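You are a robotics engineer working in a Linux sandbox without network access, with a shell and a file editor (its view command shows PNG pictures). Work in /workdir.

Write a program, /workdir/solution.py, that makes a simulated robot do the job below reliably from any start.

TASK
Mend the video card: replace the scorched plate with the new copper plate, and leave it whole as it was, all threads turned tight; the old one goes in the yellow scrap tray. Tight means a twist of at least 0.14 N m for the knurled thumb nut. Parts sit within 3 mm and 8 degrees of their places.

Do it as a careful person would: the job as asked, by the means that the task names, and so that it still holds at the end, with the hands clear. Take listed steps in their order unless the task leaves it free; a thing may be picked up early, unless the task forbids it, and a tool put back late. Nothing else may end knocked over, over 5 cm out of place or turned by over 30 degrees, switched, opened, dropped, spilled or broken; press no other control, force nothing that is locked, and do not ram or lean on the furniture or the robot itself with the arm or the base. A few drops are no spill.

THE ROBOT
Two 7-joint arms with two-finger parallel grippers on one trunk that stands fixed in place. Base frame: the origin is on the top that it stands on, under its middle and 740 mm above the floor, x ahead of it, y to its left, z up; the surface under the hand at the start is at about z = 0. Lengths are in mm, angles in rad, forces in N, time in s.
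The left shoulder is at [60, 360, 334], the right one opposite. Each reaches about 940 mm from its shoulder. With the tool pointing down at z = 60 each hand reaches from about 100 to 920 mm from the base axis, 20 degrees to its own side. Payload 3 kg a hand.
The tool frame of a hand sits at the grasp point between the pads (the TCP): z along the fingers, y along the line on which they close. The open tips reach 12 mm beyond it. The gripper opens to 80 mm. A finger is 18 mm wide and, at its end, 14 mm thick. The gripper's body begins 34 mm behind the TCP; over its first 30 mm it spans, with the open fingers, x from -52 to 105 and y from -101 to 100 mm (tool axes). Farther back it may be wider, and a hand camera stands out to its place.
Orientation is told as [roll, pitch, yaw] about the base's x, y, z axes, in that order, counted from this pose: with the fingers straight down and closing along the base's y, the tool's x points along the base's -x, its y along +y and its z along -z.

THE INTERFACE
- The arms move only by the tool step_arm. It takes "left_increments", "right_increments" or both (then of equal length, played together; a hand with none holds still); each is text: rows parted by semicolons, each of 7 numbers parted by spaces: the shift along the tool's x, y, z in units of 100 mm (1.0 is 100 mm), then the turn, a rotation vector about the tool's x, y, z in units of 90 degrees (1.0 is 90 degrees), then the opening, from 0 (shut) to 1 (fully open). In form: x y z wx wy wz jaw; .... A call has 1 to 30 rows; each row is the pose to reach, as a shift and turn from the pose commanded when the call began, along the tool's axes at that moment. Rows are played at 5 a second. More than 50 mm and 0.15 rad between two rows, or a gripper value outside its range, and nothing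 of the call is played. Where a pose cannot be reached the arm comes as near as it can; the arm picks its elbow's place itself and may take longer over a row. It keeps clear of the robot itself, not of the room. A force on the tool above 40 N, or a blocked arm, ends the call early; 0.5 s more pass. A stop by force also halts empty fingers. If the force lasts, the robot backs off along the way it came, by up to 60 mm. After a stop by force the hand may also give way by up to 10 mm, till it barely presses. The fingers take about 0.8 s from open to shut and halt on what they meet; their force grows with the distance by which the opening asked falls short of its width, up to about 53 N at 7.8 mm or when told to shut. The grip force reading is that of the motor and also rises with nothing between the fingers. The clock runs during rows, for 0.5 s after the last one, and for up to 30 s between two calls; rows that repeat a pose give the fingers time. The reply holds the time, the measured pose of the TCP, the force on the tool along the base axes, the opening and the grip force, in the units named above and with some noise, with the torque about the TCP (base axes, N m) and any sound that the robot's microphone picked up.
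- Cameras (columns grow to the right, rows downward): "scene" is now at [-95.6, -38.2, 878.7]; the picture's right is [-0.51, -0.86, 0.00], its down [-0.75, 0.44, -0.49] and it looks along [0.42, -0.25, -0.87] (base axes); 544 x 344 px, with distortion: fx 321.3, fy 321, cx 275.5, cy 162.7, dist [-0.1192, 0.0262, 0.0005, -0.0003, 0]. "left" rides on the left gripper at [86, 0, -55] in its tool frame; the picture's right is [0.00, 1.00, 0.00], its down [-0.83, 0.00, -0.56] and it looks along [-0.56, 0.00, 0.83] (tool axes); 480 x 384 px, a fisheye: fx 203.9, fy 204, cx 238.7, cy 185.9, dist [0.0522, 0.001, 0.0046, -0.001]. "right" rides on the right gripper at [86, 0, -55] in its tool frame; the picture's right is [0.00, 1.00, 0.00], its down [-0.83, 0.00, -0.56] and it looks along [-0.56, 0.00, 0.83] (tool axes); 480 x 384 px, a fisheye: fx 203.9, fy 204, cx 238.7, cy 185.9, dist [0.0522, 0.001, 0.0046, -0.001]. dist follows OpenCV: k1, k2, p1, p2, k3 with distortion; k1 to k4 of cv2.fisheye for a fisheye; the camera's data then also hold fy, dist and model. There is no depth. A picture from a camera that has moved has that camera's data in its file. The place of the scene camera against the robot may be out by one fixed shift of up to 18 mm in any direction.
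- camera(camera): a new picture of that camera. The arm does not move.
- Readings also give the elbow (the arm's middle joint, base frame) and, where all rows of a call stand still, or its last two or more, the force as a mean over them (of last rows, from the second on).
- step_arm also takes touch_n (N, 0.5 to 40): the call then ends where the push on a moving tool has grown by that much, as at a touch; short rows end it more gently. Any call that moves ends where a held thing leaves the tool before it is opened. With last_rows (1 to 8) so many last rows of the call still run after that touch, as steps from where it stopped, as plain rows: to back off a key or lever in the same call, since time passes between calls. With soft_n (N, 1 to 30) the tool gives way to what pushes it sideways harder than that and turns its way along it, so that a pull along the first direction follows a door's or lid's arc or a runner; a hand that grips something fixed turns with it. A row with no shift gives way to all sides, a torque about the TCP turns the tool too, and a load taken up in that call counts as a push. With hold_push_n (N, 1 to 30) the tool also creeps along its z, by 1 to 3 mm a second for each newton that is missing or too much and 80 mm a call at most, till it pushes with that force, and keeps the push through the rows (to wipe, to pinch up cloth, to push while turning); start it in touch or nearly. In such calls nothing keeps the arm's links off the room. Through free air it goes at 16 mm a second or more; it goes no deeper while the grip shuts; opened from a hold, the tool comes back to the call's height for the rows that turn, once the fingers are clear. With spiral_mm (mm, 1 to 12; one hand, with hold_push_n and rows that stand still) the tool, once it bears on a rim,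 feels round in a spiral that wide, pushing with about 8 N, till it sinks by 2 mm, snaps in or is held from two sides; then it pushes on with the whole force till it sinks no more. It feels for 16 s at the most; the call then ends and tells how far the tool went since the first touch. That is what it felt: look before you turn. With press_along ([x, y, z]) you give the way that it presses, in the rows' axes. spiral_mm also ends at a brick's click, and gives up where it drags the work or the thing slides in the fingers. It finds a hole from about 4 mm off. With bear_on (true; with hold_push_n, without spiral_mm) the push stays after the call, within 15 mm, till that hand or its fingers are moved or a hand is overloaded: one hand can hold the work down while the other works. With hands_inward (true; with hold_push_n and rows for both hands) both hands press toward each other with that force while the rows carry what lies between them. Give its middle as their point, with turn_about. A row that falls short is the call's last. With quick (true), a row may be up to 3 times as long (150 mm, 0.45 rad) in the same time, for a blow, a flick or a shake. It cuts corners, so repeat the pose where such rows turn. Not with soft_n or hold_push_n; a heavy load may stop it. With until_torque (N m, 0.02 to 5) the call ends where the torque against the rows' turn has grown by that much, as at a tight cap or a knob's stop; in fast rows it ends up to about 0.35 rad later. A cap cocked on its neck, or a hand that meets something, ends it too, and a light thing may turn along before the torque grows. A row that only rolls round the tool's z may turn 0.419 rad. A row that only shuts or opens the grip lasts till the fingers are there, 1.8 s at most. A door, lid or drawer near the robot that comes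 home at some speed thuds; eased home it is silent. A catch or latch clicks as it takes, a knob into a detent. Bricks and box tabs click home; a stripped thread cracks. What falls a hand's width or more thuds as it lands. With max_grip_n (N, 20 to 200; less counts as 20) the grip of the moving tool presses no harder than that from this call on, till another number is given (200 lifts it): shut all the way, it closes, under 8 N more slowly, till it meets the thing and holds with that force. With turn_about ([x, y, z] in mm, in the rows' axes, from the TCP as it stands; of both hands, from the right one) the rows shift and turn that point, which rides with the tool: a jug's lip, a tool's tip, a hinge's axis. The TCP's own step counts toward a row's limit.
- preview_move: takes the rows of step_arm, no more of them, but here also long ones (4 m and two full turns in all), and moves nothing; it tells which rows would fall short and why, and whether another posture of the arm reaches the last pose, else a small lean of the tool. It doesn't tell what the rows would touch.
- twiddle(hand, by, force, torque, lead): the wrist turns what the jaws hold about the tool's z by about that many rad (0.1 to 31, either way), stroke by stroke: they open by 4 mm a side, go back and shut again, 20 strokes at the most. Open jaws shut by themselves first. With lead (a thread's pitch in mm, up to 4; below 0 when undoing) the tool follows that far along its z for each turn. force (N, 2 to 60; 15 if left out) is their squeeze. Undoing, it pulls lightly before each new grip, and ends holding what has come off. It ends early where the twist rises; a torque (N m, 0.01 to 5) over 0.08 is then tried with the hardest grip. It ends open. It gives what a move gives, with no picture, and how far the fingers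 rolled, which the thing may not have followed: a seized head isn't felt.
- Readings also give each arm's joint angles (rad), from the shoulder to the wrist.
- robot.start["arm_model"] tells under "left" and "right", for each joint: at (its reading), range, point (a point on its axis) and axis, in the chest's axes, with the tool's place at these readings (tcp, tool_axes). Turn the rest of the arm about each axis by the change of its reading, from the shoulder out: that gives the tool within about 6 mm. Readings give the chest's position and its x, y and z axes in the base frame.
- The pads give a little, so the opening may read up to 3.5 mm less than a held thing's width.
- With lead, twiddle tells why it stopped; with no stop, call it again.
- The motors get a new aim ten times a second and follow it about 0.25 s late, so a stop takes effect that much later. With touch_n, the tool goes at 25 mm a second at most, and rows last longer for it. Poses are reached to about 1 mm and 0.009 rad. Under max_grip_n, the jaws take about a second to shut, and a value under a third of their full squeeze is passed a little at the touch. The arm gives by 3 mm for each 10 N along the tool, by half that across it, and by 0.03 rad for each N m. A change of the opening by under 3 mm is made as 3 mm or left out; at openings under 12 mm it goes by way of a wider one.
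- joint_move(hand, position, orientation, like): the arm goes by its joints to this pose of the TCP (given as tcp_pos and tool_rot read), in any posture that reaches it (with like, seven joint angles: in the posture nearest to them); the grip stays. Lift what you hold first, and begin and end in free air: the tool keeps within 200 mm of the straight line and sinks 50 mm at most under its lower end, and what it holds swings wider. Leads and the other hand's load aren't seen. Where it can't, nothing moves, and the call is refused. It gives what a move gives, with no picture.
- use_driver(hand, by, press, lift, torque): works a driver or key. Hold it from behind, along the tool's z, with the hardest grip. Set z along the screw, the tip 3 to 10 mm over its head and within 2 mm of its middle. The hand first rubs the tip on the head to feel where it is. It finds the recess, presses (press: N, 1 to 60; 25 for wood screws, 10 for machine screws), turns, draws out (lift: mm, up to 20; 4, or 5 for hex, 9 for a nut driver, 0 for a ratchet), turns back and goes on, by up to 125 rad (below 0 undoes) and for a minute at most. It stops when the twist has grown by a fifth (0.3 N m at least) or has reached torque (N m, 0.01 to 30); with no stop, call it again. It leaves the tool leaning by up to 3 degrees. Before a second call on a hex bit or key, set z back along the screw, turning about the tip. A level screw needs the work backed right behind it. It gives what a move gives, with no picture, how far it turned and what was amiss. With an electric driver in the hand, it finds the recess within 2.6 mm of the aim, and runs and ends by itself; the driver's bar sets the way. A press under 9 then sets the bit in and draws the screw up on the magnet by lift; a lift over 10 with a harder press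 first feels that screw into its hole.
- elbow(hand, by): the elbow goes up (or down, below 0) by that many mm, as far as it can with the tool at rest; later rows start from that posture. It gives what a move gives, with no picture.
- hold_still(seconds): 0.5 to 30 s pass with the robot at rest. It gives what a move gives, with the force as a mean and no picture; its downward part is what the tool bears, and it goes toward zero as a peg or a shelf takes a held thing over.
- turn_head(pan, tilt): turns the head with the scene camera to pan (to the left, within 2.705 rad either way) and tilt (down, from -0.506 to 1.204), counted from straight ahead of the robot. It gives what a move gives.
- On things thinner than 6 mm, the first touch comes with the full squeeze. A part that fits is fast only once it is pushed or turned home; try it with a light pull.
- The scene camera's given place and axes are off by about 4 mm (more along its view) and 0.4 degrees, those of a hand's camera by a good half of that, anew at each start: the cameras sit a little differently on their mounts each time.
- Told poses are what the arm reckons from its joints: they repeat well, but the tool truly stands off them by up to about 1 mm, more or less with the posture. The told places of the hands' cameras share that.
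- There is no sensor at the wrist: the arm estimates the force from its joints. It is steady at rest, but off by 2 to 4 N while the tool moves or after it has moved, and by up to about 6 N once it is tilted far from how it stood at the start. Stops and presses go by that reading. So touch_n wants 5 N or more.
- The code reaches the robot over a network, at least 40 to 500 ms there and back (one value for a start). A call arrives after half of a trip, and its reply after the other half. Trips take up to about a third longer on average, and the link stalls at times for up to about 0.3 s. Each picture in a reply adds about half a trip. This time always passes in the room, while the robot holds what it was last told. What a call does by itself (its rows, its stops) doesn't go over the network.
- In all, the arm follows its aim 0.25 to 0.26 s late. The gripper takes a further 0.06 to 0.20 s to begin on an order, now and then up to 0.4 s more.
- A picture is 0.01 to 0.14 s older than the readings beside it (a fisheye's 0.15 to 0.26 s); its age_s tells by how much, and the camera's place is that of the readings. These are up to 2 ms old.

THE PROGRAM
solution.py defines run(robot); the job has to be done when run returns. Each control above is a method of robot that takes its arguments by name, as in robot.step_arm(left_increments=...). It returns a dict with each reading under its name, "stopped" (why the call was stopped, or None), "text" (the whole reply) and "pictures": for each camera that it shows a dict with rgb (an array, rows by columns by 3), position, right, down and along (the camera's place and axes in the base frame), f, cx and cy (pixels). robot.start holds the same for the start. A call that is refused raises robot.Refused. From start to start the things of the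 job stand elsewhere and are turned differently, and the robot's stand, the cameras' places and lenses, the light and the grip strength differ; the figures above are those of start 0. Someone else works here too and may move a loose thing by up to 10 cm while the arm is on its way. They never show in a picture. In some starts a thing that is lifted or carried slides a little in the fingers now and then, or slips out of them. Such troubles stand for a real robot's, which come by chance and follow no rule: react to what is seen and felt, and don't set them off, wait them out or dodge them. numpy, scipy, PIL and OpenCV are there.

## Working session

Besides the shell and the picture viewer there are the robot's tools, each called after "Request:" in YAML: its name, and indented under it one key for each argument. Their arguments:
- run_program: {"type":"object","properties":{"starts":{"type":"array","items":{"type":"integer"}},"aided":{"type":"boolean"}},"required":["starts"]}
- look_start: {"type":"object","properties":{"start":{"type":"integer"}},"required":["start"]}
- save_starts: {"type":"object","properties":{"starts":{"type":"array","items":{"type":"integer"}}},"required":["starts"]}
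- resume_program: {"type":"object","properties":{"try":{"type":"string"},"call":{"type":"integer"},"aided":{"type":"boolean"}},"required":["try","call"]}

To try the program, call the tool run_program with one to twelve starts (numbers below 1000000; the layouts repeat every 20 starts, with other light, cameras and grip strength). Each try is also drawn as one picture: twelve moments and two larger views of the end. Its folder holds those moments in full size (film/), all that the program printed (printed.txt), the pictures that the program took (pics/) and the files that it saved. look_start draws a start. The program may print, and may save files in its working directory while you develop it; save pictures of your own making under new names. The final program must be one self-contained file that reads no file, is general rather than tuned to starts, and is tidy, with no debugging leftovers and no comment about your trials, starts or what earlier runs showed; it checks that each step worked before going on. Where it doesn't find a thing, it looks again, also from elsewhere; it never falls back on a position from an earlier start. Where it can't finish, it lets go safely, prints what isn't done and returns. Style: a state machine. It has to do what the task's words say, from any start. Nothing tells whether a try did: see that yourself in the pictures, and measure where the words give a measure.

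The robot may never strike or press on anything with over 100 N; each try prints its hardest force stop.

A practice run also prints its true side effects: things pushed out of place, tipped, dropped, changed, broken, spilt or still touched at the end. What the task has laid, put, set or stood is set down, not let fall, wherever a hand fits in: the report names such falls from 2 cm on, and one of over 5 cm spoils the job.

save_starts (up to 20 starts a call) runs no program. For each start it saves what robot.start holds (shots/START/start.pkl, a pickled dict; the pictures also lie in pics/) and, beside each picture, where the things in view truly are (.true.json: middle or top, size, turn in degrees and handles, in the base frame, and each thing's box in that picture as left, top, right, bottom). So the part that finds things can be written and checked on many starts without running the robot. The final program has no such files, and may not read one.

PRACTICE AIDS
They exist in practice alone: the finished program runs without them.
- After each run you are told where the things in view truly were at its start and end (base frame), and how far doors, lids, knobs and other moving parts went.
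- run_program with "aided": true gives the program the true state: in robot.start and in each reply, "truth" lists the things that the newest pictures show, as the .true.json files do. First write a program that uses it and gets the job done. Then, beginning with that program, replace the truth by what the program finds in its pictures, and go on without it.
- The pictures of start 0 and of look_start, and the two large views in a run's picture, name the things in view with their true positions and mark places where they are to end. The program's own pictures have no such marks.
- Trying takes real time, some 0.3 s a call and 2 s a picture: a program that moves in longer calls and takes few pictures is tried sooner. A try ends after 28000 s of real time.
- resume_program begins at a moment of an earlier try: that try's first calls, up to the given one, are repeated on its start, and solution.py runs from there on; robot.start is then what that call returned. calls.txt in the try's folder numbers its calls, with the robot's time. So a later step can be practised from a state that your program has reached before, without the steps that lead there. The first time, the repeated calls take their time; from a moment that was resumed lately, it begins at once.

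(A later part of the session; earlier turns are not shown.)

```bash
cd /workdir; cat src/55_things.py
```

```text
# ----------------------------------------------------------------------------- the things of the job

STUD_SPACING = 86.0
STUD_TOP = 65.5
SHROUD_TOP = 52.0
FAN_TOP = 48.0
SEAT_TOP = 20.0
NUT_TOP = 76.0
NUT_LOOSE_TOP = 81.0
HOLDER_TOP = 19.0
TRAY_FLOOR = 4.0
LEAFLET_WIDTH = 420.0
LEAFLET_LEAN = 0.47


def shroud_outline():
    rim = rectangle(160, 58, 4)
    sides, ends = rim[rim[:, 2] == 0], rim[(rim[:, 2] != 0) & (np.abs(rim[:, 1]) > 11)]
    fans = [wall(circle(x, 22.6, 32, -1), 0, np.nan) for x in (-33, 33)]
    return np.vstack([wall(sides, 0, -10.5), wall(ends, 0, np.nan), *fans])


def sink_outline():
    """Its two eyes and their necks, the fins next to the fans, its sides, and the fans' hubs and screws."""
    ring, neck, block = circle(86, 8, 24), rectangle(158, 13.6, 2), rectangle(125.8, 58, 4)
    fin = block[block[:, 2] > 0] * (1, 1, -1, 1)
    screws = [circle(33 + x, 1.9, 4) + (0, y, 0, 0) for x in (-21.6, 21.6) for y in (-21.6, 21.6)]
    eye = np.vstack([ring[ring[:, 0] > 82], circle(86, 3.1, 12, -1), neck[(neck[:, 0] > 73) & (neck[:, 2] == 0)]])
    end = np.vstack([wall(eye, -25, -25), wall(fin, -12, -12), wall(np.vstack([circle(33, 8.1, 12), *screws]), 0, 0)])
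    return np.vstack([end, end * (-1, 1, -1, 1, 1, 1), wall(block[block[:, 2] == 0][::3], -8, -28)])


def grip_pose(yaw, along, depth, pitch):
    """The tool in a part's frame, with its camera's side raised by pitch and its tips so deep under the top."""
    tip = 12 * math.cos(pitch) + 9 * abs(math.sin(pitch))
    return level(0, 0, 0, yaw) @ level(along, 0, tip - depth) @ FINGERS_DOWN @ pose(turn=(0, pitch, 0))


@dataclasses.dataclass(eq=False)
class Kind:
    """A kind of thing, how it looks and how it is gripped. A thing's pose is that of the middle of its top."""

    size: tuple
    period: float  # the turn that leaves it the same, 0 if any does
    face: tuple  # the part of its top that has its colour
    colour: object
    outline: np.ndarray
    channels: tuple  # images in which its outline may show
    tries: int = 2  # of fitting the outline, from guesses a little apart
    sure: float = 0.45  # the least share of the outline that must show
    blur: float = 0.0  # what one view can't tell of its place
    depth: float = 0.0
    opening: float = 80.0
    holds: tuple = ()  # (cost, shift along it, pitch) of its grips

    def __post_init__(self):
        self.grips = [(cost, grip_pose(yaw, along, self.depth, pitch)) for cost, along, pitch in self.holds
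                      for yaw in self.same_looks()]
        spans = (np.linspace(-side, side, 2 + side // 20) / 2 for side in self.size[:2])
        self.underside = grid(*spans, -self.size[2]).reshape(-1, 3)
        self.body = np.vstack([self.underside * (1, 1, share) for share in (0, 0.5, 1)])

    def same_looks(self):
        return np.arange(0, 2 * math.pi - 0.01, self.period or math.pi / 6)

    def fit(self, views, guess, spread=LYING_FLAT, frame=None):
        """The pose near a guess that fits the views, and how sure it is that this thing lies there."""
        spread = tuple(spread[:5]) + (spread[5] if self.period else 1e-5,)
        axes, chance, best = guess if frame is None else frame, np.random.default_rng(0), (guess, 0.0)
        face = grid(*(np.linspace(-side, side, 8) / 2 for side in self.face))
        for attempt, channel in zip(range(self.tries), itertools.cycle(self.channels)):
            nudge = chance.normal(0, np.minimum(spread, (3, 3, 4, 0.03, 0.03, 0.04))) * (attempt >= len(self.channels))
            start = axes @ pose(nudge[:3], nudge[3:]) @ inv(axes) @ guess
            place, quality, _ = fit_outline(views, self, channel, start, spread, 7.0, frame)
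            if frame is None:
                quality *= min(1.0, float(mean_of(colour_at(views, self.colour, carry(place, face)), least=8)) / 0.45)
            if quality > best[1] + 0.03:
                best = place, quality
            if quality > 0.85:
                break
        return best

    def fit_held(self, view, guess):
        """The same for a thing between the pads, where it can do little but sink and, if it is long, tip."""
        spread = (1.2, 1, 10, 0.005, 0.3 if self.size[0] > 100 else 0.005, 0.01)
        return self.fit([view], guess, spread, level(*view.tool[:3, 3], yaw_of(view.tool)))

    def guesses(self, views, near, z, reach, count=4):
        """Poses at a height round a point where a patch of the thing's colour has about its shape."""
        step = max(2.0, self.face[1] / 12)
        offsets = np.arange(-reach - self.face[0], reach + self.face[0], step)
        points = grid(near[0] + offsets, near[1] + offsets, z)
        seen = mean_of(colour_at(views, self.colour, points), 0).astype(np.float32)
        half = math.ceil(0.75 * self.face[0] / step) + 3
        patch = grid(*[np.arange(-half, half + 1) * step] * 2)
        yaws, scores = np.arange(0, max(self.period, 0.1), 0.13), []
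        for yaw in yaws:
            beyond = (np.abs(carry(level(0, 0, 0, -yaw), patch)[..., :2]) - np.array(self.face) / 2).max(-1)
            inside, round_it = beyond < 0, (beyond > step) & (beyond < 4 * step)
            scores.append(cv2.filter2D(seen, -1, (inside / inside.sum() - round_it / round_it.sum()).astype(np.float32)))
        score = np.max(scores, 0) * (norm(points[..., :2] - near[:2], axis=-1) < reach)
        for _ in range(count):
            cell = np.unravel_index(score.argmax(), score.shape)
            if score[cell] < 0.12:
                return
            yield level(*points[cell], yaws[np.argmax([layer[cell] for layer in scores])])
            score[norm(points - points[cell], axis=-1) < 0.7 * self.face[0]] = 0

    def find(self, views, near, z, reach, spread=LYING_FLAT):
        """The pose of the thing within reach of a point, or None."""
        fits = [self.fit(views, guess, spread) for guess in self.guesses(views, near, z, reach)]
        place, quality = max(fits, key=lambda fit: fit[1], default=(None, 0.0))
        return place if quality > self.sure else None


NUT_OUTLINE = np.vstack([wall(circle(0, 9.9, 24), 0, 0), wall(circle(0, 2.6, 8, -1), 0, 0)])
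PLATE_OUTLINE = np.vstack([wall(rectangle(40, 40, 3), 0, 0), wall(rectangle(40, 40, 3), np.nan, -6)])
PLATE_HOLDS = ((0, 0, 0.0), (5, 0, 0.2), (10, 0, 0.4), (14, 0, 0.5), (17, 0, 0.58), (19, 0, 0.65), (21, 0, 0.72))
SHROUD = Kind((188, 58, 29), math.pi, (160, 58), red, shroud_outline(), (redness,),
              depth=11.0, holds=((0, 0, 0.0), (6, 15, 0.0), (8, 0, 0.15), (9, 25, 0.15), (12, 38, 0.2), (16, 52, 0.25)))
SINK = Kind((188, 58, 28), math.pi, (118, 52), grey, sink_outline(), (any_colour, whiteness), tries=24, sure=0.55,
            depth=24.0, holds=((0, 0, 0.15), (3, 12, 0.2), (6, 24, 0.25), (10, 36, 0.3)))
NUT = Kind((20, 20, 24), 0, (17, 17), pale, NUT_OUTLINE, (whiteness, any_colour), tries=12, sure=0.6, blur=2.5,
           depth=20.0, opening=38.0, holds=((0, 0, 0.0), (5, 0, -0.12), (9, 0, 0.25)))
NEW_PLATE = Kind((40, 40, 6), math.pi / 2, (40, 40), copper, PLATE_OUTLINE, (any_colour, warmth), tries=8,
                 depth=4.5, opening=51.0, holds=PLATE_HOLDS)
OLD_PLATE = Kind((40, 40, 6), math.pi / 2, (40, 40), brown, wall(rectangle(40, 40, 3), 0, np.nan), (warmth, darkness),
                 blur=2.0, depth=4.5, opening=51.0, holds=PLATE_HOLDS)
TRAY = Kind((104, 104, 24), math.pi / 2, (104, 104), yellow, wall(rectangle(104, 104, 8), 0, -24), (yellowness,))


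class Part:
    """A loose thing: where it is, where it was at first, and how far it has been dealt with."""

    def __init__(self, name, kind, room):
        self.name, self.kind, self.room = name, kind, room
        self.place = self.home = None
        self.fitted = self.tight = False

    def put(self, place):
        self.place = place
        self.room.low[self.name] = Box(place, self.kind.size)

    def begin_at(self, place):
        self.home = place
        self.put(place)

    def is_at(self, place, within):
        return norm(self.place[:3, 3] - place[:3, 3]) < within

    def is_parked(self):
        return self.place[2, 3] < self.kind.size[2] + 4


def red_patches(view):
    """Where a view shows large red patches on a blue ground, the likeliest first."""
    count, labels = cv2.connectedComponents(cv2.dilate(red(view).astype(np.uint8), np.ones((3, 3))))
    found = []
    for label in range(1, count):
        pixels = np.argwhere(labels == label)[:, ::-1]
        middle = view.on_plane(pixels.mean(0), SHROUD_TOP)
        if len(pixels) > 25 and norm(middle[:2]) < 900:
            ground = mean_of(colour_at([view], blue, middle * (1, 1, 0) + grid(*[np.linspace(-130, 130, 14)] * 2)))
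            found.append((len(pixels) * (float(ground) + 0.02), middle))
    return [middle for _, middle in sorted(found, key=lambda item: -item[0])]


def find_leaflet(views, card):
    """The pose of the middle of the leaflet's lower edge, with y pointing behind it, or None.

    Seen from the front it is a pale band of known width with the coloured table before and beside it.
    """
    step, half = 5.0, LEAFLET_WIDTH / 2
    offsets = np.arange(-600, 600, step)
    x, y = np.moveaxis(grid(np.arange(-56, 57) * step, np.arange(-8, 9) * step)[..., :2], -1, 0)
    band = (np.abs(x) < half) & (y > 0) & (y < 30)
    before = (np.abs(x) < half) & (y < 0) & (y > -30)
    beside = (np.abs(x) > half + 12) & (np.abs(y - 5) < 20)
    ground = grid(offsets, offsets)
    seen = mean_of(colour_at(views, paper, carry(card, ground)), 0).astype(np.float32)
    best, best_score = None, 0.45
    for yaw in np.arange(-0.7, 0.7, 0.02):
        cells = (carry(level(0, 0, 0, yaw), ground)[..., :2] - offsets[0]) / step
        turned = cv2.remap(seen, cells.astype(np.float32), None, cv2.INTER_LINEAR)
        inside, *outside = (cv2.filter2D(turned, -1, (part / part.sum()).astype(np.float32))
                            for part in (band, before, beside & (x < 0), beside & (x > 0)))
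        score = inside - outside[0] - 0.25 * (outside[1] + outside[2])
        score *= (np.abs(ground[..., 0]) < 250) & (np.abs(ground[..., 1] - 210) < 160)
        cell = np.unravel_index(score.argmax(), score.shape)
        if score[cell] > best_score:
            best, best_score = card @ level(0, 0, 0, yaw) @ level(*ground[cell]), score[cell]
    return best


def leaflet_solids(edge):
    face = edge @ pose(turn=(-LEAFLET_LEAN, 0, 0)) @ level(0, 10, 300)
    return [Box(face, (LEAFLET_WIDTH + 30, 20, 300)), Box(edge @ level(0, 170, 268), (LEAFLET_WIDTH + 30, 70, 268))]


def card_solids(card):
    solids = {'board': Box(card @ level(0, 0, 18), (262, 86, 18))}
    for end in (-1, 1):
        solids[f'stud {end}'] = Box(card @ level(end * STUD_SPACING, 0, STUD_TOP), (4, 4, STUD_TOP))
        solids[f'bracket {end}'] = Box(card @ level(end * 99, 0, 28), (4, 76, 28))
    return solids
```

```bash
cd /workdir; cat src/60_handling.py
```

```text
# ----------------------------------------------------------------------------- looking round and handling parts

OVERVIEW_HEIGHT = 325.0
HAND_UNDERSIDE = np.vstack([grid((-30, 0, 30), np.linspace(-100, 100, 9), -34).reshape(-1, 3),
                            grid((-9, 9), (-40, -20, 20, 40), 12).reshape(-1, 3), [(87, 0, -41), (105, 0, -41)]])
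DETOURS = [(0, 0), (4, 60), (4, -60), (8, 130), (8, -130)]
FIRM_HOLD = 2.5
NUT_LIFT = 15.0
THREAD_PITCH = 0.7
FLAT_ANGLE = math.pi / 4
TURNING_GAP = 32.0
TURNINGS = [(0, 5, 0.0), (1, 4, 0.0), (3, 3, 0.0), (7, 2, 0.0), (10, 2, 0.2), (10, 2, -0.2),
            (17, 1, 0.0), (19, 1, 0.25), (19, 1, -0.25)]  # (cost, flats in a stroke, pitch)


def underside_with(part, grip):
    """The lowest points of the hand and of the part that it holds, in the tool's frame."""
    return np.vstack([HAND_UNDERSIDE, carry(inv(grip), part.kind.underside)])


def squared(held, grip):
    """How a part sits once the pads have shut on it: they leave it only its shift and turn in their plane."""
    off = held @ grip
    return pose(off[:3, 3] * (1, 0, 1), turn_of(off) * (0, 1, 0)) @ inv(grip)


def cheapest_first(options):
    return sorted(options, key=lambda option: option[0])


class Handling:
    """The working arm's skills: to look round, and to pick up, carry, set down, insert and turn parts."""

    def __init__(self, arm, room):
        self.arm, self.room = arm, room
        self.carried = None
        self.held = np.eye(4)
        self.pocket = np.eye(4)
        self.chance = np.random.default_rng(0)
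        self.variety = 0.0

    def varied(self, options):
        """Options by their cost, which after a trouble is shaken a little so that the next try differs."""
        return cheapest_first((cost + self.variety * self.chance.random(), *rest) for cost, *rest in options)

    def look_round(self, centre, height):
        """Views of a point from above it, or as near as the arm gets, with the hand turned four ways."""
        arm, options = self.arm, []
        yaw, offsets = yaw_of(arm.tool @ FINGERS_DOWN), (0, -40, 40, -90, 90, -150, 150)
        for x, y, turn, lift in itertools.product(offsets, offsets, (0, -1, 1), (0, 50)):
            tool = level(centre[0] + x, centre[1] + y, height + lift, yaw + turn) @ FINGERS_DOWN
            options.append((math.hypot(x, y) * 25 / height + abs(turn) + lift / 5, [tool], None))
        arm.get_ready(self.varied(options), wanted=3)
        arm.set_jaw(80)
        views, stand = [arm.look()], arm.joints
        for turn in (1, 2, 3, -1, -2, -3):
            posture = stand + np.eye(7)[6] * turn * 1.35 * np.sign(stand[6] + 0.8)
            if len(views) < 4 and self.room.slack(arm.hand, posture, travelling=True) > 0 and arm.travel(posture):
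                arm.set_jaw(80)
                views.append(arm.look())
        return views

    def clears_rim(self, tool):
        """The plate's pocket has notches for the fingers only on two sides."""
        local = inv(self.pocket) @ tool
        return norm(local[:3, 3]) > 20 or abs(local[1, 1]) > 0.9

    def choices(self, part, grips, targets, start=None):
        """Grips and targets that the hand has room for, as (cost, want of room, grip, target, first and last pose)."""
        for grip_cost, grip in grips:
            first = part.place @ grip if start is None else start
            if start is None and not (self.clears_rim(first) and self.room.can_reach(self.arm.hand, way_up(self.arm.hand, first)[::-1])):
                continue
            lasts = [target @ grip for _, target in targets]
            for (target_cost, target), last, slack in zip(targets, lasts, self.room.hand_slack(lasts)):
                want = max(0.0, AMPLE_SLACK - slack)
                if slack > (0 if start is None else -4) and self.clears_rim(last):
                    yield grip_cost + target_cost + want + 3 * gap(first, last)[1], want, grip, target, first, last

    def skims(self, part, grips, targets, start=None):
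        """The ways to bring a part low over the table, from where it lies or from a tool's pose that holds it."""
        room, hand = self.room, self.arm.hand
        choices = [(cost + detour_cost, detour, *rest) for cost, *rest in self.choices(part, grips, targets, start)
                   for detour_cost, detour in DETOURS]
        for cost, detour, want, grip, target, first, last in self.varied(choices)[:2500]:
            chord = last[:2, 3] - first[:2, 3]
            aside = np.array([-chord[1], chord[0]]) * detour / max(norm(chord), 60)
            way = room.skim([first, shifted(blend(first, last, 0.5), *aside), last], underside_with(part, grip))
            if room.tall_slack(carry_each(way, carry(inv(grip), part.kind.body)), -2.0).min() > 0:
                lead_in = way_up(hand, first)[::-1] if start is None else [first]
                yield cost - want, lead_in + way + way_up(hand, last), (grip, target, way)

    def way_down(self, part, grip, tool):
        """Poses from the height of travel down to a tool's; near the table they keep a held part straight."""
        above = self.room.skim([tool], underside_with(part, grip))[0]
        return way_up(self.arm.hand, above)[::-1] + [tool]

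    def lifts(self, part, targets):
        """The ways to lift a part high, with grips that can come down on a target from there."""
        room, hand, usable = self.room, self.arm.hand, []
        for cost, _, grip, target, first, last in self.varied(self.choices(part, part.kind.grips, targets))[:600]:
            if not any(grip is known for known in usable) and room.can_reach(hand, self.way_down(part, grip, last)):
                usable.append(grip)
                yield cost, self.way_down(part, grip, first), (grip, target, None)

    def confirm(self, part, within=7.0):
        """Looks whether a part lies where it is thought to, and notes its exact place."""
        place, quality = part.kind.fit([self.arm.look()], part.place)
        distance, angle = gap(place, part.place)
        if quality < part.kind.sure or distance > within or angle > 0.15:
            raise Trouble(f'the {part.name} is not where it was')
        if distance > part.kind.blur:
            part.place = place

    def straddle(self, part, grip):
        """From above a part, brings the open fingers round it."""
        arm, kind = self.arm, part.kind
        arm.hover(part.place @ grip, kind.depth + 22, jaw=kind.opening / 80, rest=2)
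        self.confirm(part)
        target = part.place @ grip
        arm.hover(target, kind.depth + 10)
        if not arm.hover(target, 0, speed=20, rest=1, touch_n=7):
            raise Trouble(f'the fingers met something at the {part.name}')
        arm.settle(target, close=0.5)

    def holds(self, kind):
        return kind.size[1] - 5 < self.arm.width < kind.size[1] + 3

    def fetch(self, part, targets):
        """Picks a part up with a grip that lets it be brought to one of the targets; gives how far it slid."""
        arm, kind = self.arm, part.kind
        self.room.low.pop(part.name, None)
        try:
            try:
                grip = arm.get_ready(self.skims(part, kind.grips, targets))[0]
            except NoWay:
                grip = arm.get_ready(self.lifts(part, targets))[0]
            self.straddle(part, grip)
            arm.set_jaw(0, max_grip_n=FULL_GRIP)
            if not self.holds(kind):
                raise Trouble(f'the fingers missed the {part.name}')
        finally:
            part.put(part.place)
        return self.lift(part, grip)

    def lift(self, part, grip):
        """Lifts a part that the fingers have shut on clear of what is round it; gives how far it slid."""
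        arm, start = self.arm, self.arm.aim
        self.held = squared(inv(arm.tool) @ part.place, grip)
        self.carried, part.fitted = part, False
        del self.room.low[part.name]
        arm.move(*self.room.skim([start], underside_with(part, grip)), speed=25, rest=1, touch_n=14)
        if arm.stopped and self.holds(part.kind):
            arm.lower(arm.aim[2, 3] - start[2, 3] + 1)
            self.release()
            raise Trouble(f'the {part.name} does not come away')
        self.check_hold()
        return self.slide()

    def check_hold(self):
        part = self.carried
        part.place = self.arm.tool @ self.held
        if not self.holds(part.kind):
            self.carried = None
            raise Trouble(f'the {part.name} slipped out of the fingers')

    def slide(self):
        """Looks at the held part and notes how it sits; gives how far it has slid, inf where that doesn't show."""
        kind = self.carried.kind
        place, quality = kind.fit_held(self.arm.look(), self.arm.tool @ self.held)
        held = squared(inv(self.arm.tool) @ place, inv(self.held))
        slid = norm(carry(held, kind.underside) - carry(self.held, kind.underside), axis=-1).max()
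        if quality < kind.sure or gap(held, self.held)[0] > kind.depth:
            return math.inf
        if slid > FIRM_HOLD:
            self.held = held
        return slid

    def bring(self, targets):
        """Carries the held part to above one of the targets, and gives that."""
        arm, part, grip = self.arm, self.carried, inv(self.held)
        try:
            _, target, way = arm.way_on(self.skims(part, [(0, grip)], targets, arm.aim))
        except NoWay:
            self.room.load = carry(self.held, part.kind.body)
            try:
                target = arm.get_ready(self.varied((cost, self.way_down(part, grip, target @ grip), target)
                                                   for cost, target in targets if self.clears_rim(target @ grip)))
            finally:
                self.room.load = np.zeros((0, 3))
            way = self.room.skim([target @ grip], underside_with(part, grip))
        arrived = arm.move(*way, speed=110, rest=2)
        self.check_hold()
        if not arrived:
            raise Trouble(f'the {self.carried.name} was held up on its way')
        return target

    def height_over(self, target):
        return (self.arm.tool @ self.held)[2, 3] - target[2, 3]

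    def set_down(self, target):
        """Lowers the held part till it stands on something, and lets go."""
        arm = self.arm
        touched = arm.lower(max(1.0, self.height_over(target) - 10), 6, speed=25) or arm.lower(25, 6, speed=12)
        self.check_hold()
        if not touched or self.height_over(target) > 11:
            self.room.low[f'blocked {len(self.room.low)}'] = Box(target, self.carried.kind.size)
            raise Trouble(f'the {self.carried.name} did not come to stand')
        self.release()

    def open_fingers(self):
        """Opens the fingers clear of whatever may be between them."""
        self.arm.set_jaw(max(self.arm.width + 11, NUT.opening))

    def release(self):
        arm, part = self.arm, self.carried
        part.put(arm.tool @ self.held)
        self.carried = None
        arm.set_jaw(part.kind.opening)
        arm.rise(speed=70, rest=2)

    def insert(self, target, entry, play):
        """Lowers the held part into a seat that begins so high above its target; tells whether it is home."""
        arm, kind = self.arm, self.carried.kind
        ready = shifted(target, z=entry + 4) @ inv(self.held)
        arm.move(shifted(ready, z=4), ready, speed=40, rest=1, touch_n=7)
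        arm.settle(ready, lever=kind.size[0] / 2)
        if not arm.lower(min(entry + 8, 12), speed=8) and entry > 4:
            arm.lower(entry - 4, speed=15)
        self.check_hold()
        if self.height_over(target) > play:
            arm.feel_round(3)
            self.check_hold()
        return self.height_over(target) <= play

    def take_up_turning(self, nut, way):
        """Brings the open fingers round a nut with as much room to turn as can be had; gives the grip and the stroke."""
        options = []
        for (cost, flats, pitch), yaw in itertools.product(TURNINGS, np.linspace(0, 2 * math.pi, 48, endpoint=False)):
            grip, stroke = grip_pose(yaw, 0, NUT.depth, pitch), way * flats * FLAT_ANGLE
            tool = nut.place @ grip
            turning = [tool] + rolled(tool, stroke)
            want = max(0.0, AMPLE_SLACK - self.room.hand_slack(turning).min())
            turning = turning[:-1:2] + turning[-1:]
            path = way_up(self.arm.hand, tool)[:0:-1] + turning + turning[-2::-1]
            way_off = turning[1:] + way_up(self.arm.hand, shifted(turning[-1], z=NUT_LIFT)) if way < 0 else []
            options.append((cost + want, path + way_off, (grip, stroke)))
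        grip, stroke = self.arm.get_ready(self.varied(options))
        self.straddle(nut, grip)
        return grip, stroke

    def turn(self, nut, start, stroke, squeeze):
        """Shuts the fingers on a nut and turns it as far as its thread leads; gives the start of the next stroke."""
        top = nut.place[2, 3]
        rise = np.clip(top - stroke * THREAD_PITCH / (2 * math.pi), NUT_TOP, NUT_LOOSE_TOP) - top
        tools = [start] + rolled(start, stroke, rise)
        arrived = self.arm.play([(tool, 0.0) for tool in tools + tools[-1:]], max_grip_n=squeeze)
        if not arrived or not self.holds(NUT):
            raise Trouble(f'the fingers could not turn the {nut.name}')
        nut.put(shifted(nut.place, z=rise))
        return shifted(start, z=rise)

    def wind_back(self, start, stroke):
        """Opens the fingers and rolls back to the start of a stroke."""
        tools = [self.arm.aim] + rolled(start, stroke)[-2::-1] + [start]
        if not self.arm.play([(tool, TURNING_GAP / 80) for tool in tools]):
            raise Trouble('the hand was held up at the nut')
```

```bash
cd /workdir; cat src/70_job.py
```

```text
# ----------------------------------------------------------------------------- the job

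MOST_TROUBLES_IN_A_STEP = 8
MOST_TROUBLES = 30
MOST_TURNS = 14
TIGHT_TWIST = 0.17
TIGHTENING_GRIP = 32


class State(enum.Enum):
    SURVEY = 'find the card, the tray and the copper plate'
    UNDO_NUT = 'undo the thumb nuts'
    PARK_NUT = 'take the thumb nuts off'
    PARK_COOLER = 'take the shroud and the heat sink off'
    SCRAP_OLD_PLATE = 'put the scorched plate in the tray'
    FIT_NEW_PLATE = 'fit the copper plate'
    SEAT_COOLER = 'put the heat sink and the shroud back'
    SET_NUT = 'put the thumb nuts back'
    TIGHTEN_NUT = 'turn the thumb nuts tight'
    INSPECT = 'check the card'
    RECOVER = 'put things right after a trouble'
    DONE = 'done'


class Job:
    """The state machine. A state's method does one step and checks it; what is known then gives the next state."""

    def __init__(self, robot):
        self.robot, self.room = robot, Room()
        self.arms = {hand: Arm(robot, hand, self.room) for hand in SIDE}
        self.hand = Handling(self.arms['right'], self.room)
        self.card, self.views = None, []
        self.shroud = Part('shroud', SHROUD, self.room)
        self.sink = Part('heat sink', SINK, self.room)
        self.old_plate = Part('scorched plate', OLD_PLATE, self.room)
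        self.new_plate = Part('copper plate', NEW_PLATE, self.room)
        self.tray = Part('tray', TRAY, self.room)
        self.nuts = [Part(name, NUT, self.room) for name in ('first nut', 'second nut')]
        self.surveyed = self.inspected = False
        self.part, self.trouble = None, None

    @property
    def arm(self):
        return self.hand.arm

    def on_card(self, z, along=0.0):
        return self.card @ level(along, 0, z)

    def is_on_stud(self, nut):
        return nut is not self.hand.carried and nut.is_at(shifted(nut.home, z=2), 8)

    def next_step(self):
        """The state that comes next, and the part that it deals with."""
        if not self.surveyed:
            return State.SURVEY, None
        if not self.new_plate.fitted:
            for nut in self.nuts:
                if not nut.is_parked():
                    return (State.UNDO_NUT if self.is_on_stud(nut) else State.PARK_NUT), nut
            for part in (self.shroud, self.sink):
                if not part.is_parked():
                    return State.PARK_COOLER, part
            if not self.old_plate.fitted:
                return State.SCRAP_OLD_PLATE, self.old_plate
            return State.FIT_NEW_PLATE, self.new_plate
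        for part in (self.sink, self.shroud):
            if not part.fitted:
                return State.SEAT_COOLER, part
        for nut in reversed(self.nuts):
            if not nut.tight:
                return (State.TIGHTEN_NUT if self.is_on_stud(nut) else State.SET_NUT), nut
        return (State.DONE if self.inspected else State.INSPECT), None

    def run(self):
        troubles = []
        step = state = State.SURVEY
        while state is not State.DONE:
            self.hand.variety = 4.0 * troubles.count((step, self.part))
            try:
                getattr(self, state.name.lower())()
            except (Trouble, self.robot.Refused) as trouble:
                print(f'Trouble at "{state.value}": {trouble}.')
                troubles.append((step, self.part))
                if troubles.count(troubles[-1]) > MOST_TROUBLES_IN_A_STEP or len(troubles) > MOST_TROUBLES:
                    break
                self.trouble, state = trouble, State.RECOVER
            else:
                step, self.part = self.next_step()
                state = step
        self.let_go()
        steps = list(State)
        left = [later.value for later in steps[steps.index(step):steps.index(State.RECOVER)]]
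        print('Not done: ' + '; '.join(left) + '.' if left else 'The card is mended.')

    def let_go(self):
        """Sets down what the hand may still hold, and takes the hand away."""
        hand, arm = self.hand, self.arm
        with contextlib.suppress(Trouble, self.robot.Refused):
            if hand.carried is not None:
                self.lay_aside(self.parking_spots(hand.carried))
        with contextlib.suppress(Trouble, self.robot.Refused):
            if hand.carried is not None:
                arm.lower(arm.aim[2, 3] - 12, 6, speed=20)
                hand.release()
            hand.open_fingers()
            arm.stand_by()

    # ---- finding things

    def use(self, hand):
        """Makes one arm the working one, with the other out of its way."""
        self.arms[other(hand)].stand_by()
        self.hand.arm = self.arms[hand]

    def head_views(self):
        yield View(self.robot.camera(camera='scene')['pictures']['scene'])
        for arm in self.arms.values():
            arm.stand_by()
        for pan, tilt in ((0, 1.2), (-0.9, 1.1), (0.9, 1.1), (0, 0.8), (-1.8, 1.1), (1.8, 1.1)):
            self.robot.turn_head(pan=pan, tilt=tilt)
            yield View(self.robot.camera(camera='scene')['pictures']['scene'])

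    def calibrate(self, views, place):
        """Corrects the working camera's mount from views of the shroud; gives that one's pose, or None."""
        place, quality, shift = fit_outline(views, SHROUD, redness, place, calibrate=True)
        if quality < 0.7:
            return None
        self.arm.lens_shift = shift
        return place

    def calibrate_closely(self, views):
        """Adds views from near to those from high up; gives the shroud's pose."""
        place = self.calibrate(views + self.hand.look_round(self.shroud.place[:3, 3], TRAVEL_HEIGHT + 5), self.shroud.place)
        if place is None:
            raise Trouble('the shroud does not show clearly')
        self.arm.calibrated = True
        return place

    def change_hands(self, part):
        """Lets the other arm go on if it can reach a part."""
        hand, room = self.arm.hand, self.room_at_rest()
        if not any(room.can_reach(other(hand), way_up(other(hand), part.place @ grip)[::-1]) for _, grip in part.kind.grips):
            return
        self.use(other(hand))
        try:
            if not self.arm.calibrated:
                self.calibrate_closely(self.hand.look_round(self.shroud.place[:3, 3], OVERVIEW_HEIGHT))
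        except Trouble:
            self.use(hand)

    def overview(self, hand, spot):
        """Looks down on a spot with one hand; gives the card's pose if it lies there."""
        self.use(hand)
        self.views = self.hand.look_round(spot, OVERVIEW_HEIGHT)
        for guess in list(SHROUD.guesses(self.views, spot, SHROUD_TOP, 200)):
            place = self.calibrate(self.views, guess)
            if place is not None:
                return at_height(place, 0)
        return None

    def find_card(self):
        for head_view in self.head_views():
            for spot in red_patches(head_view)[:1]:
                card = self.overview(min(SIDE, key=lambda hand: norm(spot - shoulder(hand))), spot)
                if card is not None:
                    return card
        raise Trouble('the card is not to be seen')

    def room_at_rest(self):
        """The room with nothing low on the table and the arms out of each other's way."""
        room = copy.copy(self.room)
        room.low, room.joints = {}, {side: REST for side in SIDE}
        return room

    def ease(self, hand):
        """How well an arm reaches the places of the job."""
        room = self.room_at_rest()
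        parts = [self.sink, self.new_plate, self.old_plate, *self.nuts]
        reached = [np.mean([room.can_stand(hand, part.place @ grip) for _, grip in part.kind.grips]) for part in parts]
        reached.append(np.mean([room.can_stand(hand, self.tray.place @ grip) for _, grip in OLD_PLATE.grips]))
        return float(np.log(np.array(reached) + 0.001).sum()) + (0.5 if hand == self.arm.hand else 0.0)

    def note_card(self, card):
        self.card = card
        self.room.work = card[:2, 3]
        self.room.low.update(card_solids(card))
        self.shroud.begin_at(self.on_card(SHROUD_TOP))
        self.sink.begin_at(self.on_card(FAN_TOP))
        self.old_plate.begin_at(self.on_card(SEAT_TOP))
        self.hand.pocket = self.old_plate.home
        for nut, end in zip(self.nuts, (1, -1)):
            nut.begin_at(self.on_card(NUT_TOP, end * STUD_SPACING))

    def locate(self, part):
        """Looks for a part round where it was last, first from near, then from high up.

        It is taken to lie flat at a height that is known unless another pose fits clearly better.
        """
        kind = part.kind
        heights = {round(part.place[2, 3]), kind.size[2], round(part.home[2, 3])}
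        taken = [nut for nut in self.nuts if kind is NUT and nut is not part]
        for height, reach in ((170, 150), (OVERVIEW_HEIGHT, 400)):
            views, fits = self.hand.look_round(part.place[:2, 3], height), []
            guesses = [guess for z in heights for guess in kind.guesses(views, part.place[:3, 3], z, reach)]
            for guess in [level(*part.place[:3, 3], yaw_of(part.place))] + guesses:
                for spread, doubt in ((LYING_FLAT, 0.0), (ANY_POSE, 0.12)):
                    place, quality = kind.fit(views, guess, spread)
                    if quality > kind.sure and not any(nut.is_at(place, 12) for nut in taken):
                        fits.append((quality - doubt, place))
            if fits:
                place = max(fits, key=lambda fit: fit[0])[1]
                place = min((way for _, way in any_way_round(kind, [(0, place)])), key=lambda way: gap(way, part.place)[1])
                part.put(place if tilt_of(place) > 0.12 else level(*place[:3, 3], yaw_of(place)))
                return
        raise Trouble(f'the {part.name} is not to be seen')

    def parking_spots(self, part):
        """Free places on the table for a part, as (cost, pose)."""
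        step, kind = 5, part.kind
        offsets = np.arange(-440, 441, step)
        ground = carry(self.card, grid(offsets, offsets))
        free = (np.nan_to_num(colour_at(self.views, bare, ground)).max(0) > 0.5).astype(np.uint8)
        free = cv2.distanceTransform(cv2.morphologyEx(free, cv2.MORPH_CLOSE, np.ones((5, 5))), cv2.DIST_L2, 5) * step
        for solid in [solid for name, solid in self.room.low.items() if name != part.name] + self.room.tall:
            free = np.minimum(free, solid.ground_distance(ground))
        cells = np.argwhere(norm(ground - self.card[:3, 3], axis=-1)[::3, ::3] < 330) * 3
        where = ground[cells[:, 0], cells[:, 1]]
        reach = norm((where - shoulder(self.arm.hand))[:, :2], axis=-1)
        effort = (norm(where - part.place[:3, 3], axis=-1) / 30 + np.maximum(np.abs(reach - 430) - 170, 0) / 8
                  + np.maximum(110 - self.room.tall_slack(where[:, None] + (0, 0, 90), 0), 0) / 5)
        spots = []
        for yaw in np.arange(0, max(kind.period, 0.1), math.pi / 6):
            under = cells[:, None] + np.round(carry(level(0, 0, 0, yaw), kind.underside)[:, 1::-1] / step).astype(int)
            least = free[under[..., 0], under[..., 1]].min(-1)
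            cost = np.where(least < 25, np.inf, effort + np.maximum(60 - least, 0) / 4)
            for _ in range(5 if kind.period else 12):
                best = cost.argmin()
                if np.isfinite(cost[best]):
                    spots.append((cost[best], level(*where[best, :2], kind.size[2], yaw_of(self.card) + yaw)))
                    cost[norm(where - where[best], axis=-1) < 50] = np.inf
        if not spots:
            raise Trouble('there is no free place on the table')
        cheapest = min(cost for cost, _ in spots)
        return any_way_round(kind, [(cost - cheapest, spot) for cost, spot in spots])

    def tray_spots(self):
        floor = at_height(self.tray.place, TRAY_FLOOR + OLD_PLATE.size[2])
        return any_way_round(OLD_PLATE, [(0, floor), (2, floor @ level(0, 0, 0, math.pi / 4))])

    # ---- the states

    def survey(self):
        self.room.work = None
        for arm in self.arms.values():
            arm.rise(OVERVIEW_HEIGHT + 20)
        card = self.find_card()
        tray = TRAY.find(self.views, card[:3, 3], TRAY.size[2], 450)
        plate = NEW_PLATE.find(self.views, card[:3, 3], HOLDER_TOP, 420)
        if tray is None or plate is None:
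            raise Trouble('the tray or the copper plate is not to be seen')
        if (inv(card) @ tray)[1, 3] < 0:
            card = card @ level(0, 0, 0, math.pi)
        leaflet = find_leaflet(self.views, card)
        if leaflet is None:
            raise Trouble('the leaflet is not to be seen')
        self.room.tall = leaflet_solids(leaflet)
        self.tray.begin_at(tray)
        self.new_plate.begin_at(plate)
        self.note_card(card)
        best = max(SIDE, key=self.ease)
        if best != self.arm.hand and self.overview(best, card[:3, 3]) is None:
            raise Trouble('the other hand does not see the card')
        self.note_card(at_height(self.calibrate_closely(self.views), 0))
        self.surveyed = True

    def undo_nut(self):
        """Ends with the nut in the hand, so that it can't catch in its thread again."""
        hand, arm, nut = self.hand, self.arm, self.part
        grip, stroke = hand.take_up_turning(nut, -1)
        start = arm.aim
        for _ in np.arange(0, MOST_TURNS, -stroke / (2 * math.pi)):
            start = hand.turn(nut, start, stroke, FULL_GRIP)
            if nut.place[2, 3] > NUT_LOOSE_TOP - 1:
                gripped, z = arm.aim, arm.tool[2, 3]
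                if arm.move(shifted(gripped, z=5), speed=5, rest=1, touch_n=12) and arm.tool[2, 3] - z > 3:
                    nut.put(arm.tool @ inv(grip))
                    hand.lift(nut, grip)
                    return
                arm.move(gripped)
            hand.wind_back(start, stroke)
        raise Trouble('the nut does not come off')

    def lay_aside(self, spots):
        """Sets the held part down on the table and looks where it lies."""
        hand, part = self.hand, self.hand.carried
        spot = hand.bring(spots)
        hand.set_down(spot)
        part.put(level(*part.place[:2, 3], spot[2, 3], yaw_of(part.place)))
        hand.confirm(part, 12)
        part.put(part.place)

    def keep_spot_for(self, part):
        """Marks the place where a part of the cooler is likely to be put once what lies on it is off."""
        room, low = self.room, self.room.low
        over = [self.shroud, part] + [nut for nut in self.nuts if not nut.is_parked()]
        room.low = {name: solid for name, solid in low.items() if name not in [upper.name for upper in over]}
        try:
            plans = room.plans(self.arm.hand, self.hand.skims(part, part.kind.grips, self.parking_spots(part)), 2)
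        finally:
            room.low = low
        if plans:
            room.low['kept for the ' + part.name] = Box(plans[0][2][1], part.kind.size)

    def park(self, part):
        for later in (self.sink, self.shroud):
            if later is not part and not later.is_parked() and 'kept for the ' + later.name not in self.room.low:
                self.keep_spot_for(later)
        self.room.low.pop('kept for the ' + part.name, None)
        spots = self.parking_spots(part)
        if self.hand.carried is None:
            self.hand.fetch(part, spots)
        self.lay_aside(spots)

    def park_nut(self):
        self.park(self.part)

    def park_cooler(self):
        self.park(self.part)

    def scrap_old_plate(self):
        hand, plate = self.hand, self.old_plate
        hand.fetch(plate, self.tray_spots())
        spot = hand.bring(self.tray_spots())
        hand.confirm(self.tray, 12)
        hand.set_down(spot)
        plate.put(at_height(plate.place, spot[2, 3]))
        hand.confirm(plate, 15)
        plate.fitted = True

    def fit(self, part, seats, entry, play):
        """Fetches a part and lowers it into one of its seats, unless it has slid in the fingers."""
        hand = self.hand
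        slid = hand.fetch(part, seats)
        if slid <= FIRM_HOLD:
            seat = hand.bring(seats)
            slid = hand.slide()
        if slid > FIRM_HOLD:
            raise Trouble(f'the {part.name} slid in the fingers')
        if not hand.insert(seat, entry, play):
            raise Trouble(f'the {part.name} does not go into its place')
        hand.release()
        part.put(seat)
        hand.confirm(part, 3)
        part.fitted = True

    def fit_new_plate(self):
        self.fit(self.new_plate, any_way_round(NEW_PLATE, [(0, self.on_card(SEAT_TOP))]), 3, 1.5)

    def seat_cooler(self):
        foot = self.part.home[2, 3] - self.part.kind.size[2]
        self.fit(self.part, [(0, self.part.home)], STUD_TOP - foot, 2.0)

    def set_nut(self):
        seats = any_way_round(NUT, [(0, at_height(self.part.home, NUT_LOOSE_TOP))])
        self.fit(self.part, seats, STUD_TOP + NUT.size[2] - NUT_LOOSE_TOP, 3.5)

    def tighten_nut(self):
        """Turns till the pads slip round the nut, which they do well before its thread would strip.

        The twist's reading drifts as the arm moves, so only the twist that goes when the fingers open counts.
        It rises and falls as the pads pass the nut's corners, so the strokes differ in length.
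        """
        hand, arm, nut = self.hand, self.arm, self.part
        _, longest = hand.take_up_turning(nut, 1)
        start, turns, twists = arm.aim, 0.0, []
        while sum(twist > TIGHT_TWIST for twist in twists) < 3:
            if turns > MOST_TURNS:
                raise Trouble('the nut does not come tight')
            seated = nut.place[2, 3] < NUT_TOP + 1
            stroke = longest - seated * (len(twists) % 3) * FLAT_ANGLE / 3
            start = hand.turn(nut, start, stroke, TIGHTENING_GRIP + 4 * max(0.0, turns - 10))
            turns += stroke / (2 * math.pi)
            gripping = arm.twist
            arm.set_jaw(TURNING_GAP)
            twists.append(gripping - arm.twist)
            hand.wind_back(start, stroke)
        print(f'The {nut.name} is tight with {sorted(twists)[-2]:.2f} N m.')
        nut.put(nut.home)
        nut.tight = True

    def inspect(self):
        views = self.hand.look_round(self.card[:3, 3], TRAVEL_HEIGHT + 15)
        for part in (*self.nuts, self.shroud):
            place, quality = part.kind.fit(views, part.home, ANY_POSE)
            if quality < part.kind.sure or norm(place[:3, 3] - part.home[:3, 3]) > 2.5:
                self.part, part.tight = part, False
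                raise Trouble(f'the {part.name} does not sit as it did')
        self.inspected = True

    def recover(self):
        hand = self.hand
        if hand.carried is not None:
            self.lay_aside(self.parking_spots(hand.carried))
        else:
            hand.open_fingers()
            if self.part is not None and isinstance(self.trouble, NoWay):
                self.change_hands(self.part)
            elif self.part is not None:
                self.locate(self.part)
        if self.part is self.old_plate:
            self.locate(self.tray)


def any_way_round(kind, targets):
    return [(cost, target @ level(0, 0, 0, yaw)) for cost, target in targets for yaw in kind.same_looks()]


def run(robot):
    Job(robot).run()
```

```bash
cd /workdir; cat dev/tail.py; echo -----; cat dev/x_base.py; echo -----; cat dev/t28.py; echo -----; cat dev/t32.py; echo -----; cat dev/build.sh; cat dev/ed.py; ls runs | tail -30
```

```text
# ---- development tracing
import pickle, time, traceback
np.set_printoptions(linewidth=220, suppress=True, precision=2)
FITS, LOG, TR = [], [], open('trace.txt', 'w')
def rep(m): return np.r_[m[:3, 3], np.degrees(turn_of(m))].round(2)
def trace(*a): print(*a, file=TR, flush=True)
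class Spy:
    def __init__(self, robot):
        self.r, self.start, self.Refused, self.n, self.clock, self.truth = robot, robot.start, robot.Refused, 0, 0, {}
        self.cpu = time.process_time()
    def __getattr__(self, name):
        f = getattr(self.r, name)
        def call(**k):
            self.n += 1
            if self.clock > TIME_CAP: raise SystemError('time cap')
            t_before = self.clock + time.process_time() - self.cpu
            try: r = f(**k)
            except self.Refused as e:
                trace('   #%d' % self.n, name, 'REFUSED', np.array(k.get('like', [])), np.array(k.get('position', [])), str(e)[:200]); raise
            self.clock = r.get('clock', self.clock); self.cpu = time.process_time()
            T = r.get('truth') or []
            T = [t for t in (T if isinstance(T, list) else T['things']) if 'centre' in t]
            if name == 'camera':
                arm = JOB.arms.get(k['camera'])
                LOG.append(dict(n=self.n, cam=k['camera'], pic=r['pictures'][k['camera']], truth=T, state=STATE[0], tool=arm and arm.tool.copy(), width=arm and arm.width, shift=arm and arm.lens_shift.copy(), white=arm and np.median(arm.whites, 0)))
                trace('   #%d picture %d' % (self.n, len(LOG) - 1), '; '.join('%s %s y%s t%s' % (t['name'].split()[0] if 'plate' in t['name'] else t['name'].split()[-1], t['centre'], t['yaw'], t['tilt']) for t in T if any(w in t['name'] for w in WATCH[0])))
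            elif name == 'preview_move':
                if 'short' in r['text']: trace('   #%d preview' % self.n, r['text'][:230])
            else:
                h = k.get('hand') or ('left' if 'left_increments' in k else 'right')
                opt = {a: b for a, b in k.items() if 'incr' not in a and a not in ('hand', 'position', 'orientation', 'like', 'press_along')}
                rows = k.get(h + '_increments', '').count(';') + 1
                extra = ' | '.join(l for l in r['text'].split('\n') if not l.startswith(('left', 'right', 'chest', 'head', 'clock')))[:260]
                trace('   #%d t%.0f %s %s' % (self.n, self.clock, h[0], 'rows%d' % rows if name == 'step_arm' else name), opt or '', r[h + '_tcp_pos'], r[h + '_tool_rot'], 'F', r[h + '_force'], 'Mz', r[h + '_moment'][2], 'w', r[h + '_grip_width'], np.array(r[h + '_joint angles']), 'dev %.2f' % np.abs(np.array(k['like']) - r[h + '_joint angles']).max() if name == 'joint_move' else '', extra)
            return r
        return call
STATE, WATCH = [''], [()]
def wrap_method(cls, name, before=None, after=None):
    f = getattr(cls, name)
    def g(self, *a, **k):
        if before: before(self, *a, **k)
        t0 = time.process_time()
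        r = f(self, *a, **k)
        if after: after(self, r, time.process_time() - t0, *a, **k)
        return r
    setattr(cls, name, g)
for _s in State:
    if hasattr(Job, _s.name.lower()):
        def _b(self, _s=_s):
            STATE[0] = _s.name; trace('==', _s.name, self.part and self.part.name, self.arm.hand, 't%.0f' % self.robot.clock)
            if _s.name == 'RECOVER': return
            WATCH[0] = ('nut',) if 'NUT' in _s.name else ('shroud', 'sink', 'fan') if 'COOLER' in _s.name else ('scorched', 'tray') if 'OLD' in _s.name else ('copper',) if 'NEW' in _s.name else ()
        wrap_method(Job, _s.name.lower(), _b)
KINDS = {id(v): k for k, v in globals().items() if isinstance(v, Kind)}
wrap_method(Kind, 'fit', after=lambda s, r, t, views, place, *a, **k: (trace('  fit', KINDS[id(s)], len(views), rep(r[0]), 'q%.2f' % r[1], 'moved', rep(inv(place) @ r[0])), FITS.append((KINDS[id(s)], len(LOG), len(views), place, a, r))))
wrap_method(Room, 'plans', after=lambda s, r, t, *a, **k: trace('  plans', len(r), '%.1fs' % t, *([r[0][0], 'slack %.1f' % s.slack_along(a[0], [r[0][0]], r[0][1][:1] + densify(r[0][1], 30, 0.3))[0]] if r else [])))
wrap_method(Handling, 'slide', after=lambda s, r, t: trace('  slide %.2f' % r, rep(s.held)))
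wrap_method(Handling, 'insert', after=lambda s, r, t, target, *a: trace('  insert', r, 'over %.2f' % s.height_over(target), rep(inv(target) @ s.arm.tool @ s.held)))
wrap_method(Job, 'calibrate', after=lambda s, r, t, *a: trace('  calibrated', r is not None and rep(r), s.arm.lens_shift * [1, 1, 1, 1000, 1000, 1000]))
wrap_method(Job, 'ease', after=lambda s, r, t, h: trace('  ease', h, round(r, 1), '%.1fs' % t))
_leaf = find_leaflet
def find_leaflet(views, card):
    r = _leaf(views, card); trace('  leaflet', None if r is None else rep(r @ level(0, 96.5))); return r
_print = print
def print(*a, **k):
    _print(*a, **k)
    if 'file' not in k: _print('PRINT', *a, file=TR, flush=True)
def run(robot):
    global JOB
    spy = Spy(robot); JOB = Job(spy)
    try: JOB.run()
    except Exception:
        trace(traceback.format_exc()); _print(traceback.format_exc()[-600:])
    finally:
        pickle.dump(LOG, open('log.pkl', 'wb')); pickle.dump(FITS, open('fits.pkl', 'wb')); _print('end t%.0f calls %d' % (spy.clock, spy.n))
MOST_TROUBLES_IN_A_STEP = 4
TIME_CAP = 1700
-----
import re
def _undo(self):
    def prev(arm,tag,lead,tools):
        rows=densify([arm.aim,*lead],400,1.5)
        t=self.robot.r.preview_move(**{arm.hand+'_increments':rows_text(arm.aim,[(x,0.64) for x in rows+tools])})['text']
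        m=re.search(r'\(row (\d+): (.*?);',t)
        k=int(m.group(1))-len(rows)-1 if m else None
        c=follow(arm.hand,[arm.joints],densify([arm.aim,*lead],30,.3)+tools)[0][-len(tools):]
        s=self.room.slack(arm.hand,c); h=self.room.hand_slack(tools)
        trace('PREV',tag,'first bad',k,m and m.group(2),'| model',int((s>0).cumprod().sum()),'hand',int((h>0).cumprod().sum()))
        return k
    self.room.low={}
    for hand,axis,angles in (('right',(60,360),(-20,-45,-65,-80,-95,-110)),):
        self.use(hand); arm=self.arm
        for th in np.radians(angles):
            for name,turn in (('end+',math.pi/2),('end-',-math.pi/2),('back',math.pi),('diag',0.75*math.pi),('diag-',-0.75*math.pi)):
                at=lambda r,z: level(axis[0]+r*math.cos(th),axis[1]+r*math.sin(th),z,th+turn)@FINGERS_DOWN
                top=at_height(at(0,0),130); top[:2,3]=(190,130)
                try: arm.get_ready([(0,[top],None)])
                except Trouble as e: trace('NOWAY',name,th); continue
                for z in (27,70):
                    prev(arm,'%s th%.0f %s z%d (r=220-5k)'%(hand,math.degrees(th),name,z),[at(220,130),at(220,z)],[at(220-5*k,z) for k in range(26)])
    raise SystemError
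Job.undo_nut=_undo
Job.calibrate_closely=lambda s,v: s.shroud.place
-----
exec(open("/workdir/dev/why.py").read().split("if __name__")[0])
def tool(p,r): return pose(p,Rotation.from_euler('xyz',r).as_rotvec())@FINGERS_DOWN
def terms(hand,q):
    balls=arm_shape(hand,q)[0]; out=[]
    col=np.maximum(norm(balls[:,:2]-shoulder(hand)[:2],axis=-1)-BASE_KEEP_OUT,balls[:,2]-190)-BALL_RADIUS
    for k in np.argsort(np.where(MOVING_BALLS,col,999))[:3]: out.append('col L%d%s z%.0f %.0f'%(BALL_LINK[k],BALL_CENTRE[k].astype(int),balls[k,2],col[k]))
    own=distances(balls[NEAR_BALLS],balls[FAR_BALLS])-SELF_GAPS; own[~SELF_PAIRS]=999
    for k in np.argsort(own,axis=None)[:3]:
        i,j=np.unravel_index(k,own.shape); out.append('own L%d%s-L%d%s %.0f'%(BALL_LINK[NEAR_BALLS][i],BALL_CENTRE[NEAR_BALLS][i].astype(int),BALL_LINK[FAR_BALLS][j],BALL_CENTRE[FAR_BALLS][j].astype(int),own[i,j]))
    return ' | '.join(out)
if __name__=='__main__' and sys.argv[0].endswith('t28.py'):
  q=[-2.253,-0.276,1.522,2.794,-2.464,-0.452,1.127]
  path=[tool([256,-471.2,114.8],[0,0,.655]),tool([246,-465.5,98],[0,0,.655]),tool([246,-465.5,74.6],[0,0,.655]),tool([246,-465.5,68],[0,0,.655])]
  for c in follow('right',[q],path)[0]: print(c,terms('right',c))
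  print()
  q=[-2.25,-0.264,1.529,2.789,-2.494,-0.443,0.773]; t=tool([245.3,-465.8,68.4],[0,0,1.049]); R=rolled(t,-3.93)
  path=[tool([246,-465.5,98],[0,0,1.049]),t]+R+R[::-1]+[t]
  for p,c in zip(path,follow('right',[q],path)[0]): print('%.2f'%yaw_of(p@FINGERS_DOWN),c,terms('right',c))
  print()
  for q,y in (([-1.244,0.126,1.723,2.796,2.787,-0.384,1.993],1.958),([-1.23,0.138,1.71,2.798,2.763,-0.386,1.751],2.227)):
    path=[tool([245.5,-294,z],[0,0,y]) for z in (96,80,68)]
    for c in follow('right',[q],path)[0]: print(c,terms('right',c))
-----
exec(open('/workdir/dev/lib.py').read())
def sv(q):
    o,r=link_frames(np.array(q)); ax=r[:7,:,2]*JOINT_SIGNS[:,None]
    J=np.concatenate([np.cross(ax,o[-1:]-o[:7])/1000,ax],-1); U,s,V=np.linalg.svd(J.T); return s[-1].round(3),U[:,-1].round(2)
if __name__=='__main__' and sys.argv[0].endswith('t32.py'):
  for q in ([0.83,0.18,0.66,2.75,2.,-0.1,-2.1],[0.64,0.12,0.82,2.88,1.45,0.,-1.93],[-0.63,-0.14,2.1,2.94,0.74,0.18,-1.34],[-0.81,-0.09,2.22,2.95,0.53,0.15,-1.99],[0.15,0.1,0.95,2.96,-0.56,0.15,-0.44],[1.18,0.25,0.07,2.6,-0.05,0.29,1.83],[-0.18,0.65,1.19,2.61,-1.22,0.65,-1.87],[-0.3,0.12,0.44,2.86,2.82,-0.19,1.23],[2.66,-0.18,-2.03,2.9,2.33,-0.22,1.81],[-0.07,0.41,1.213,2.555,-0.763,0.571,-2.524],[-0.518,0.288,1.452,2.724,2.459,-0.475,-1.592],[0.665, 0.204, 0.058, 1.913, -0.014, 1.025, 0.73]): print(q,*sv(q))
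-----
#!/bin/bash
# build.sh dev|final [extra files]
cd /workdir; mode=$1; shift
if [ $mode = final ]; then cat src/*.py > solution.py; else cat src/*.py dev/tail.py "$@" > solution.py; fi
python3 -m py_compile solution.py && wc -l solution.py
def sub(path, old, new):
    path='/workdir/'+path; s=open(path).read()
    assert s.count(old)==1, (path, s.count(old), old)
    open(path,'w').write(s.replace(old,new))
def between(path, start, end, new):
    path='/workdir/'+path; s=open(path).read()
    assert s.count(start)==1, (path, s.count(start), start)
    a=s.index(start); b=s.index(end,a+1) if end else len(s)
    open(path,'w').write(s[:a]+new+s[b:])
K,P,A,V,T,H,J=('src/'+n+'.py' for n in ('20_kinematics','30_planner','40_arm','50_vision','55_things','60_handling','70_job'))
017_start0
017_start15
017_start16
017_start18
018_start0
018_start1
019_start0
020_start0
021_start0
022_start0
022_start5
023_start0
023_start5
024_start9
025_start13
025_start19
025_start5
025_start6
026_start20
026_start23
026_start24
026_start28
026_start29
026_start31
026_start33
026_start36
026_start37
026_start38
026_start39
026_start47
```

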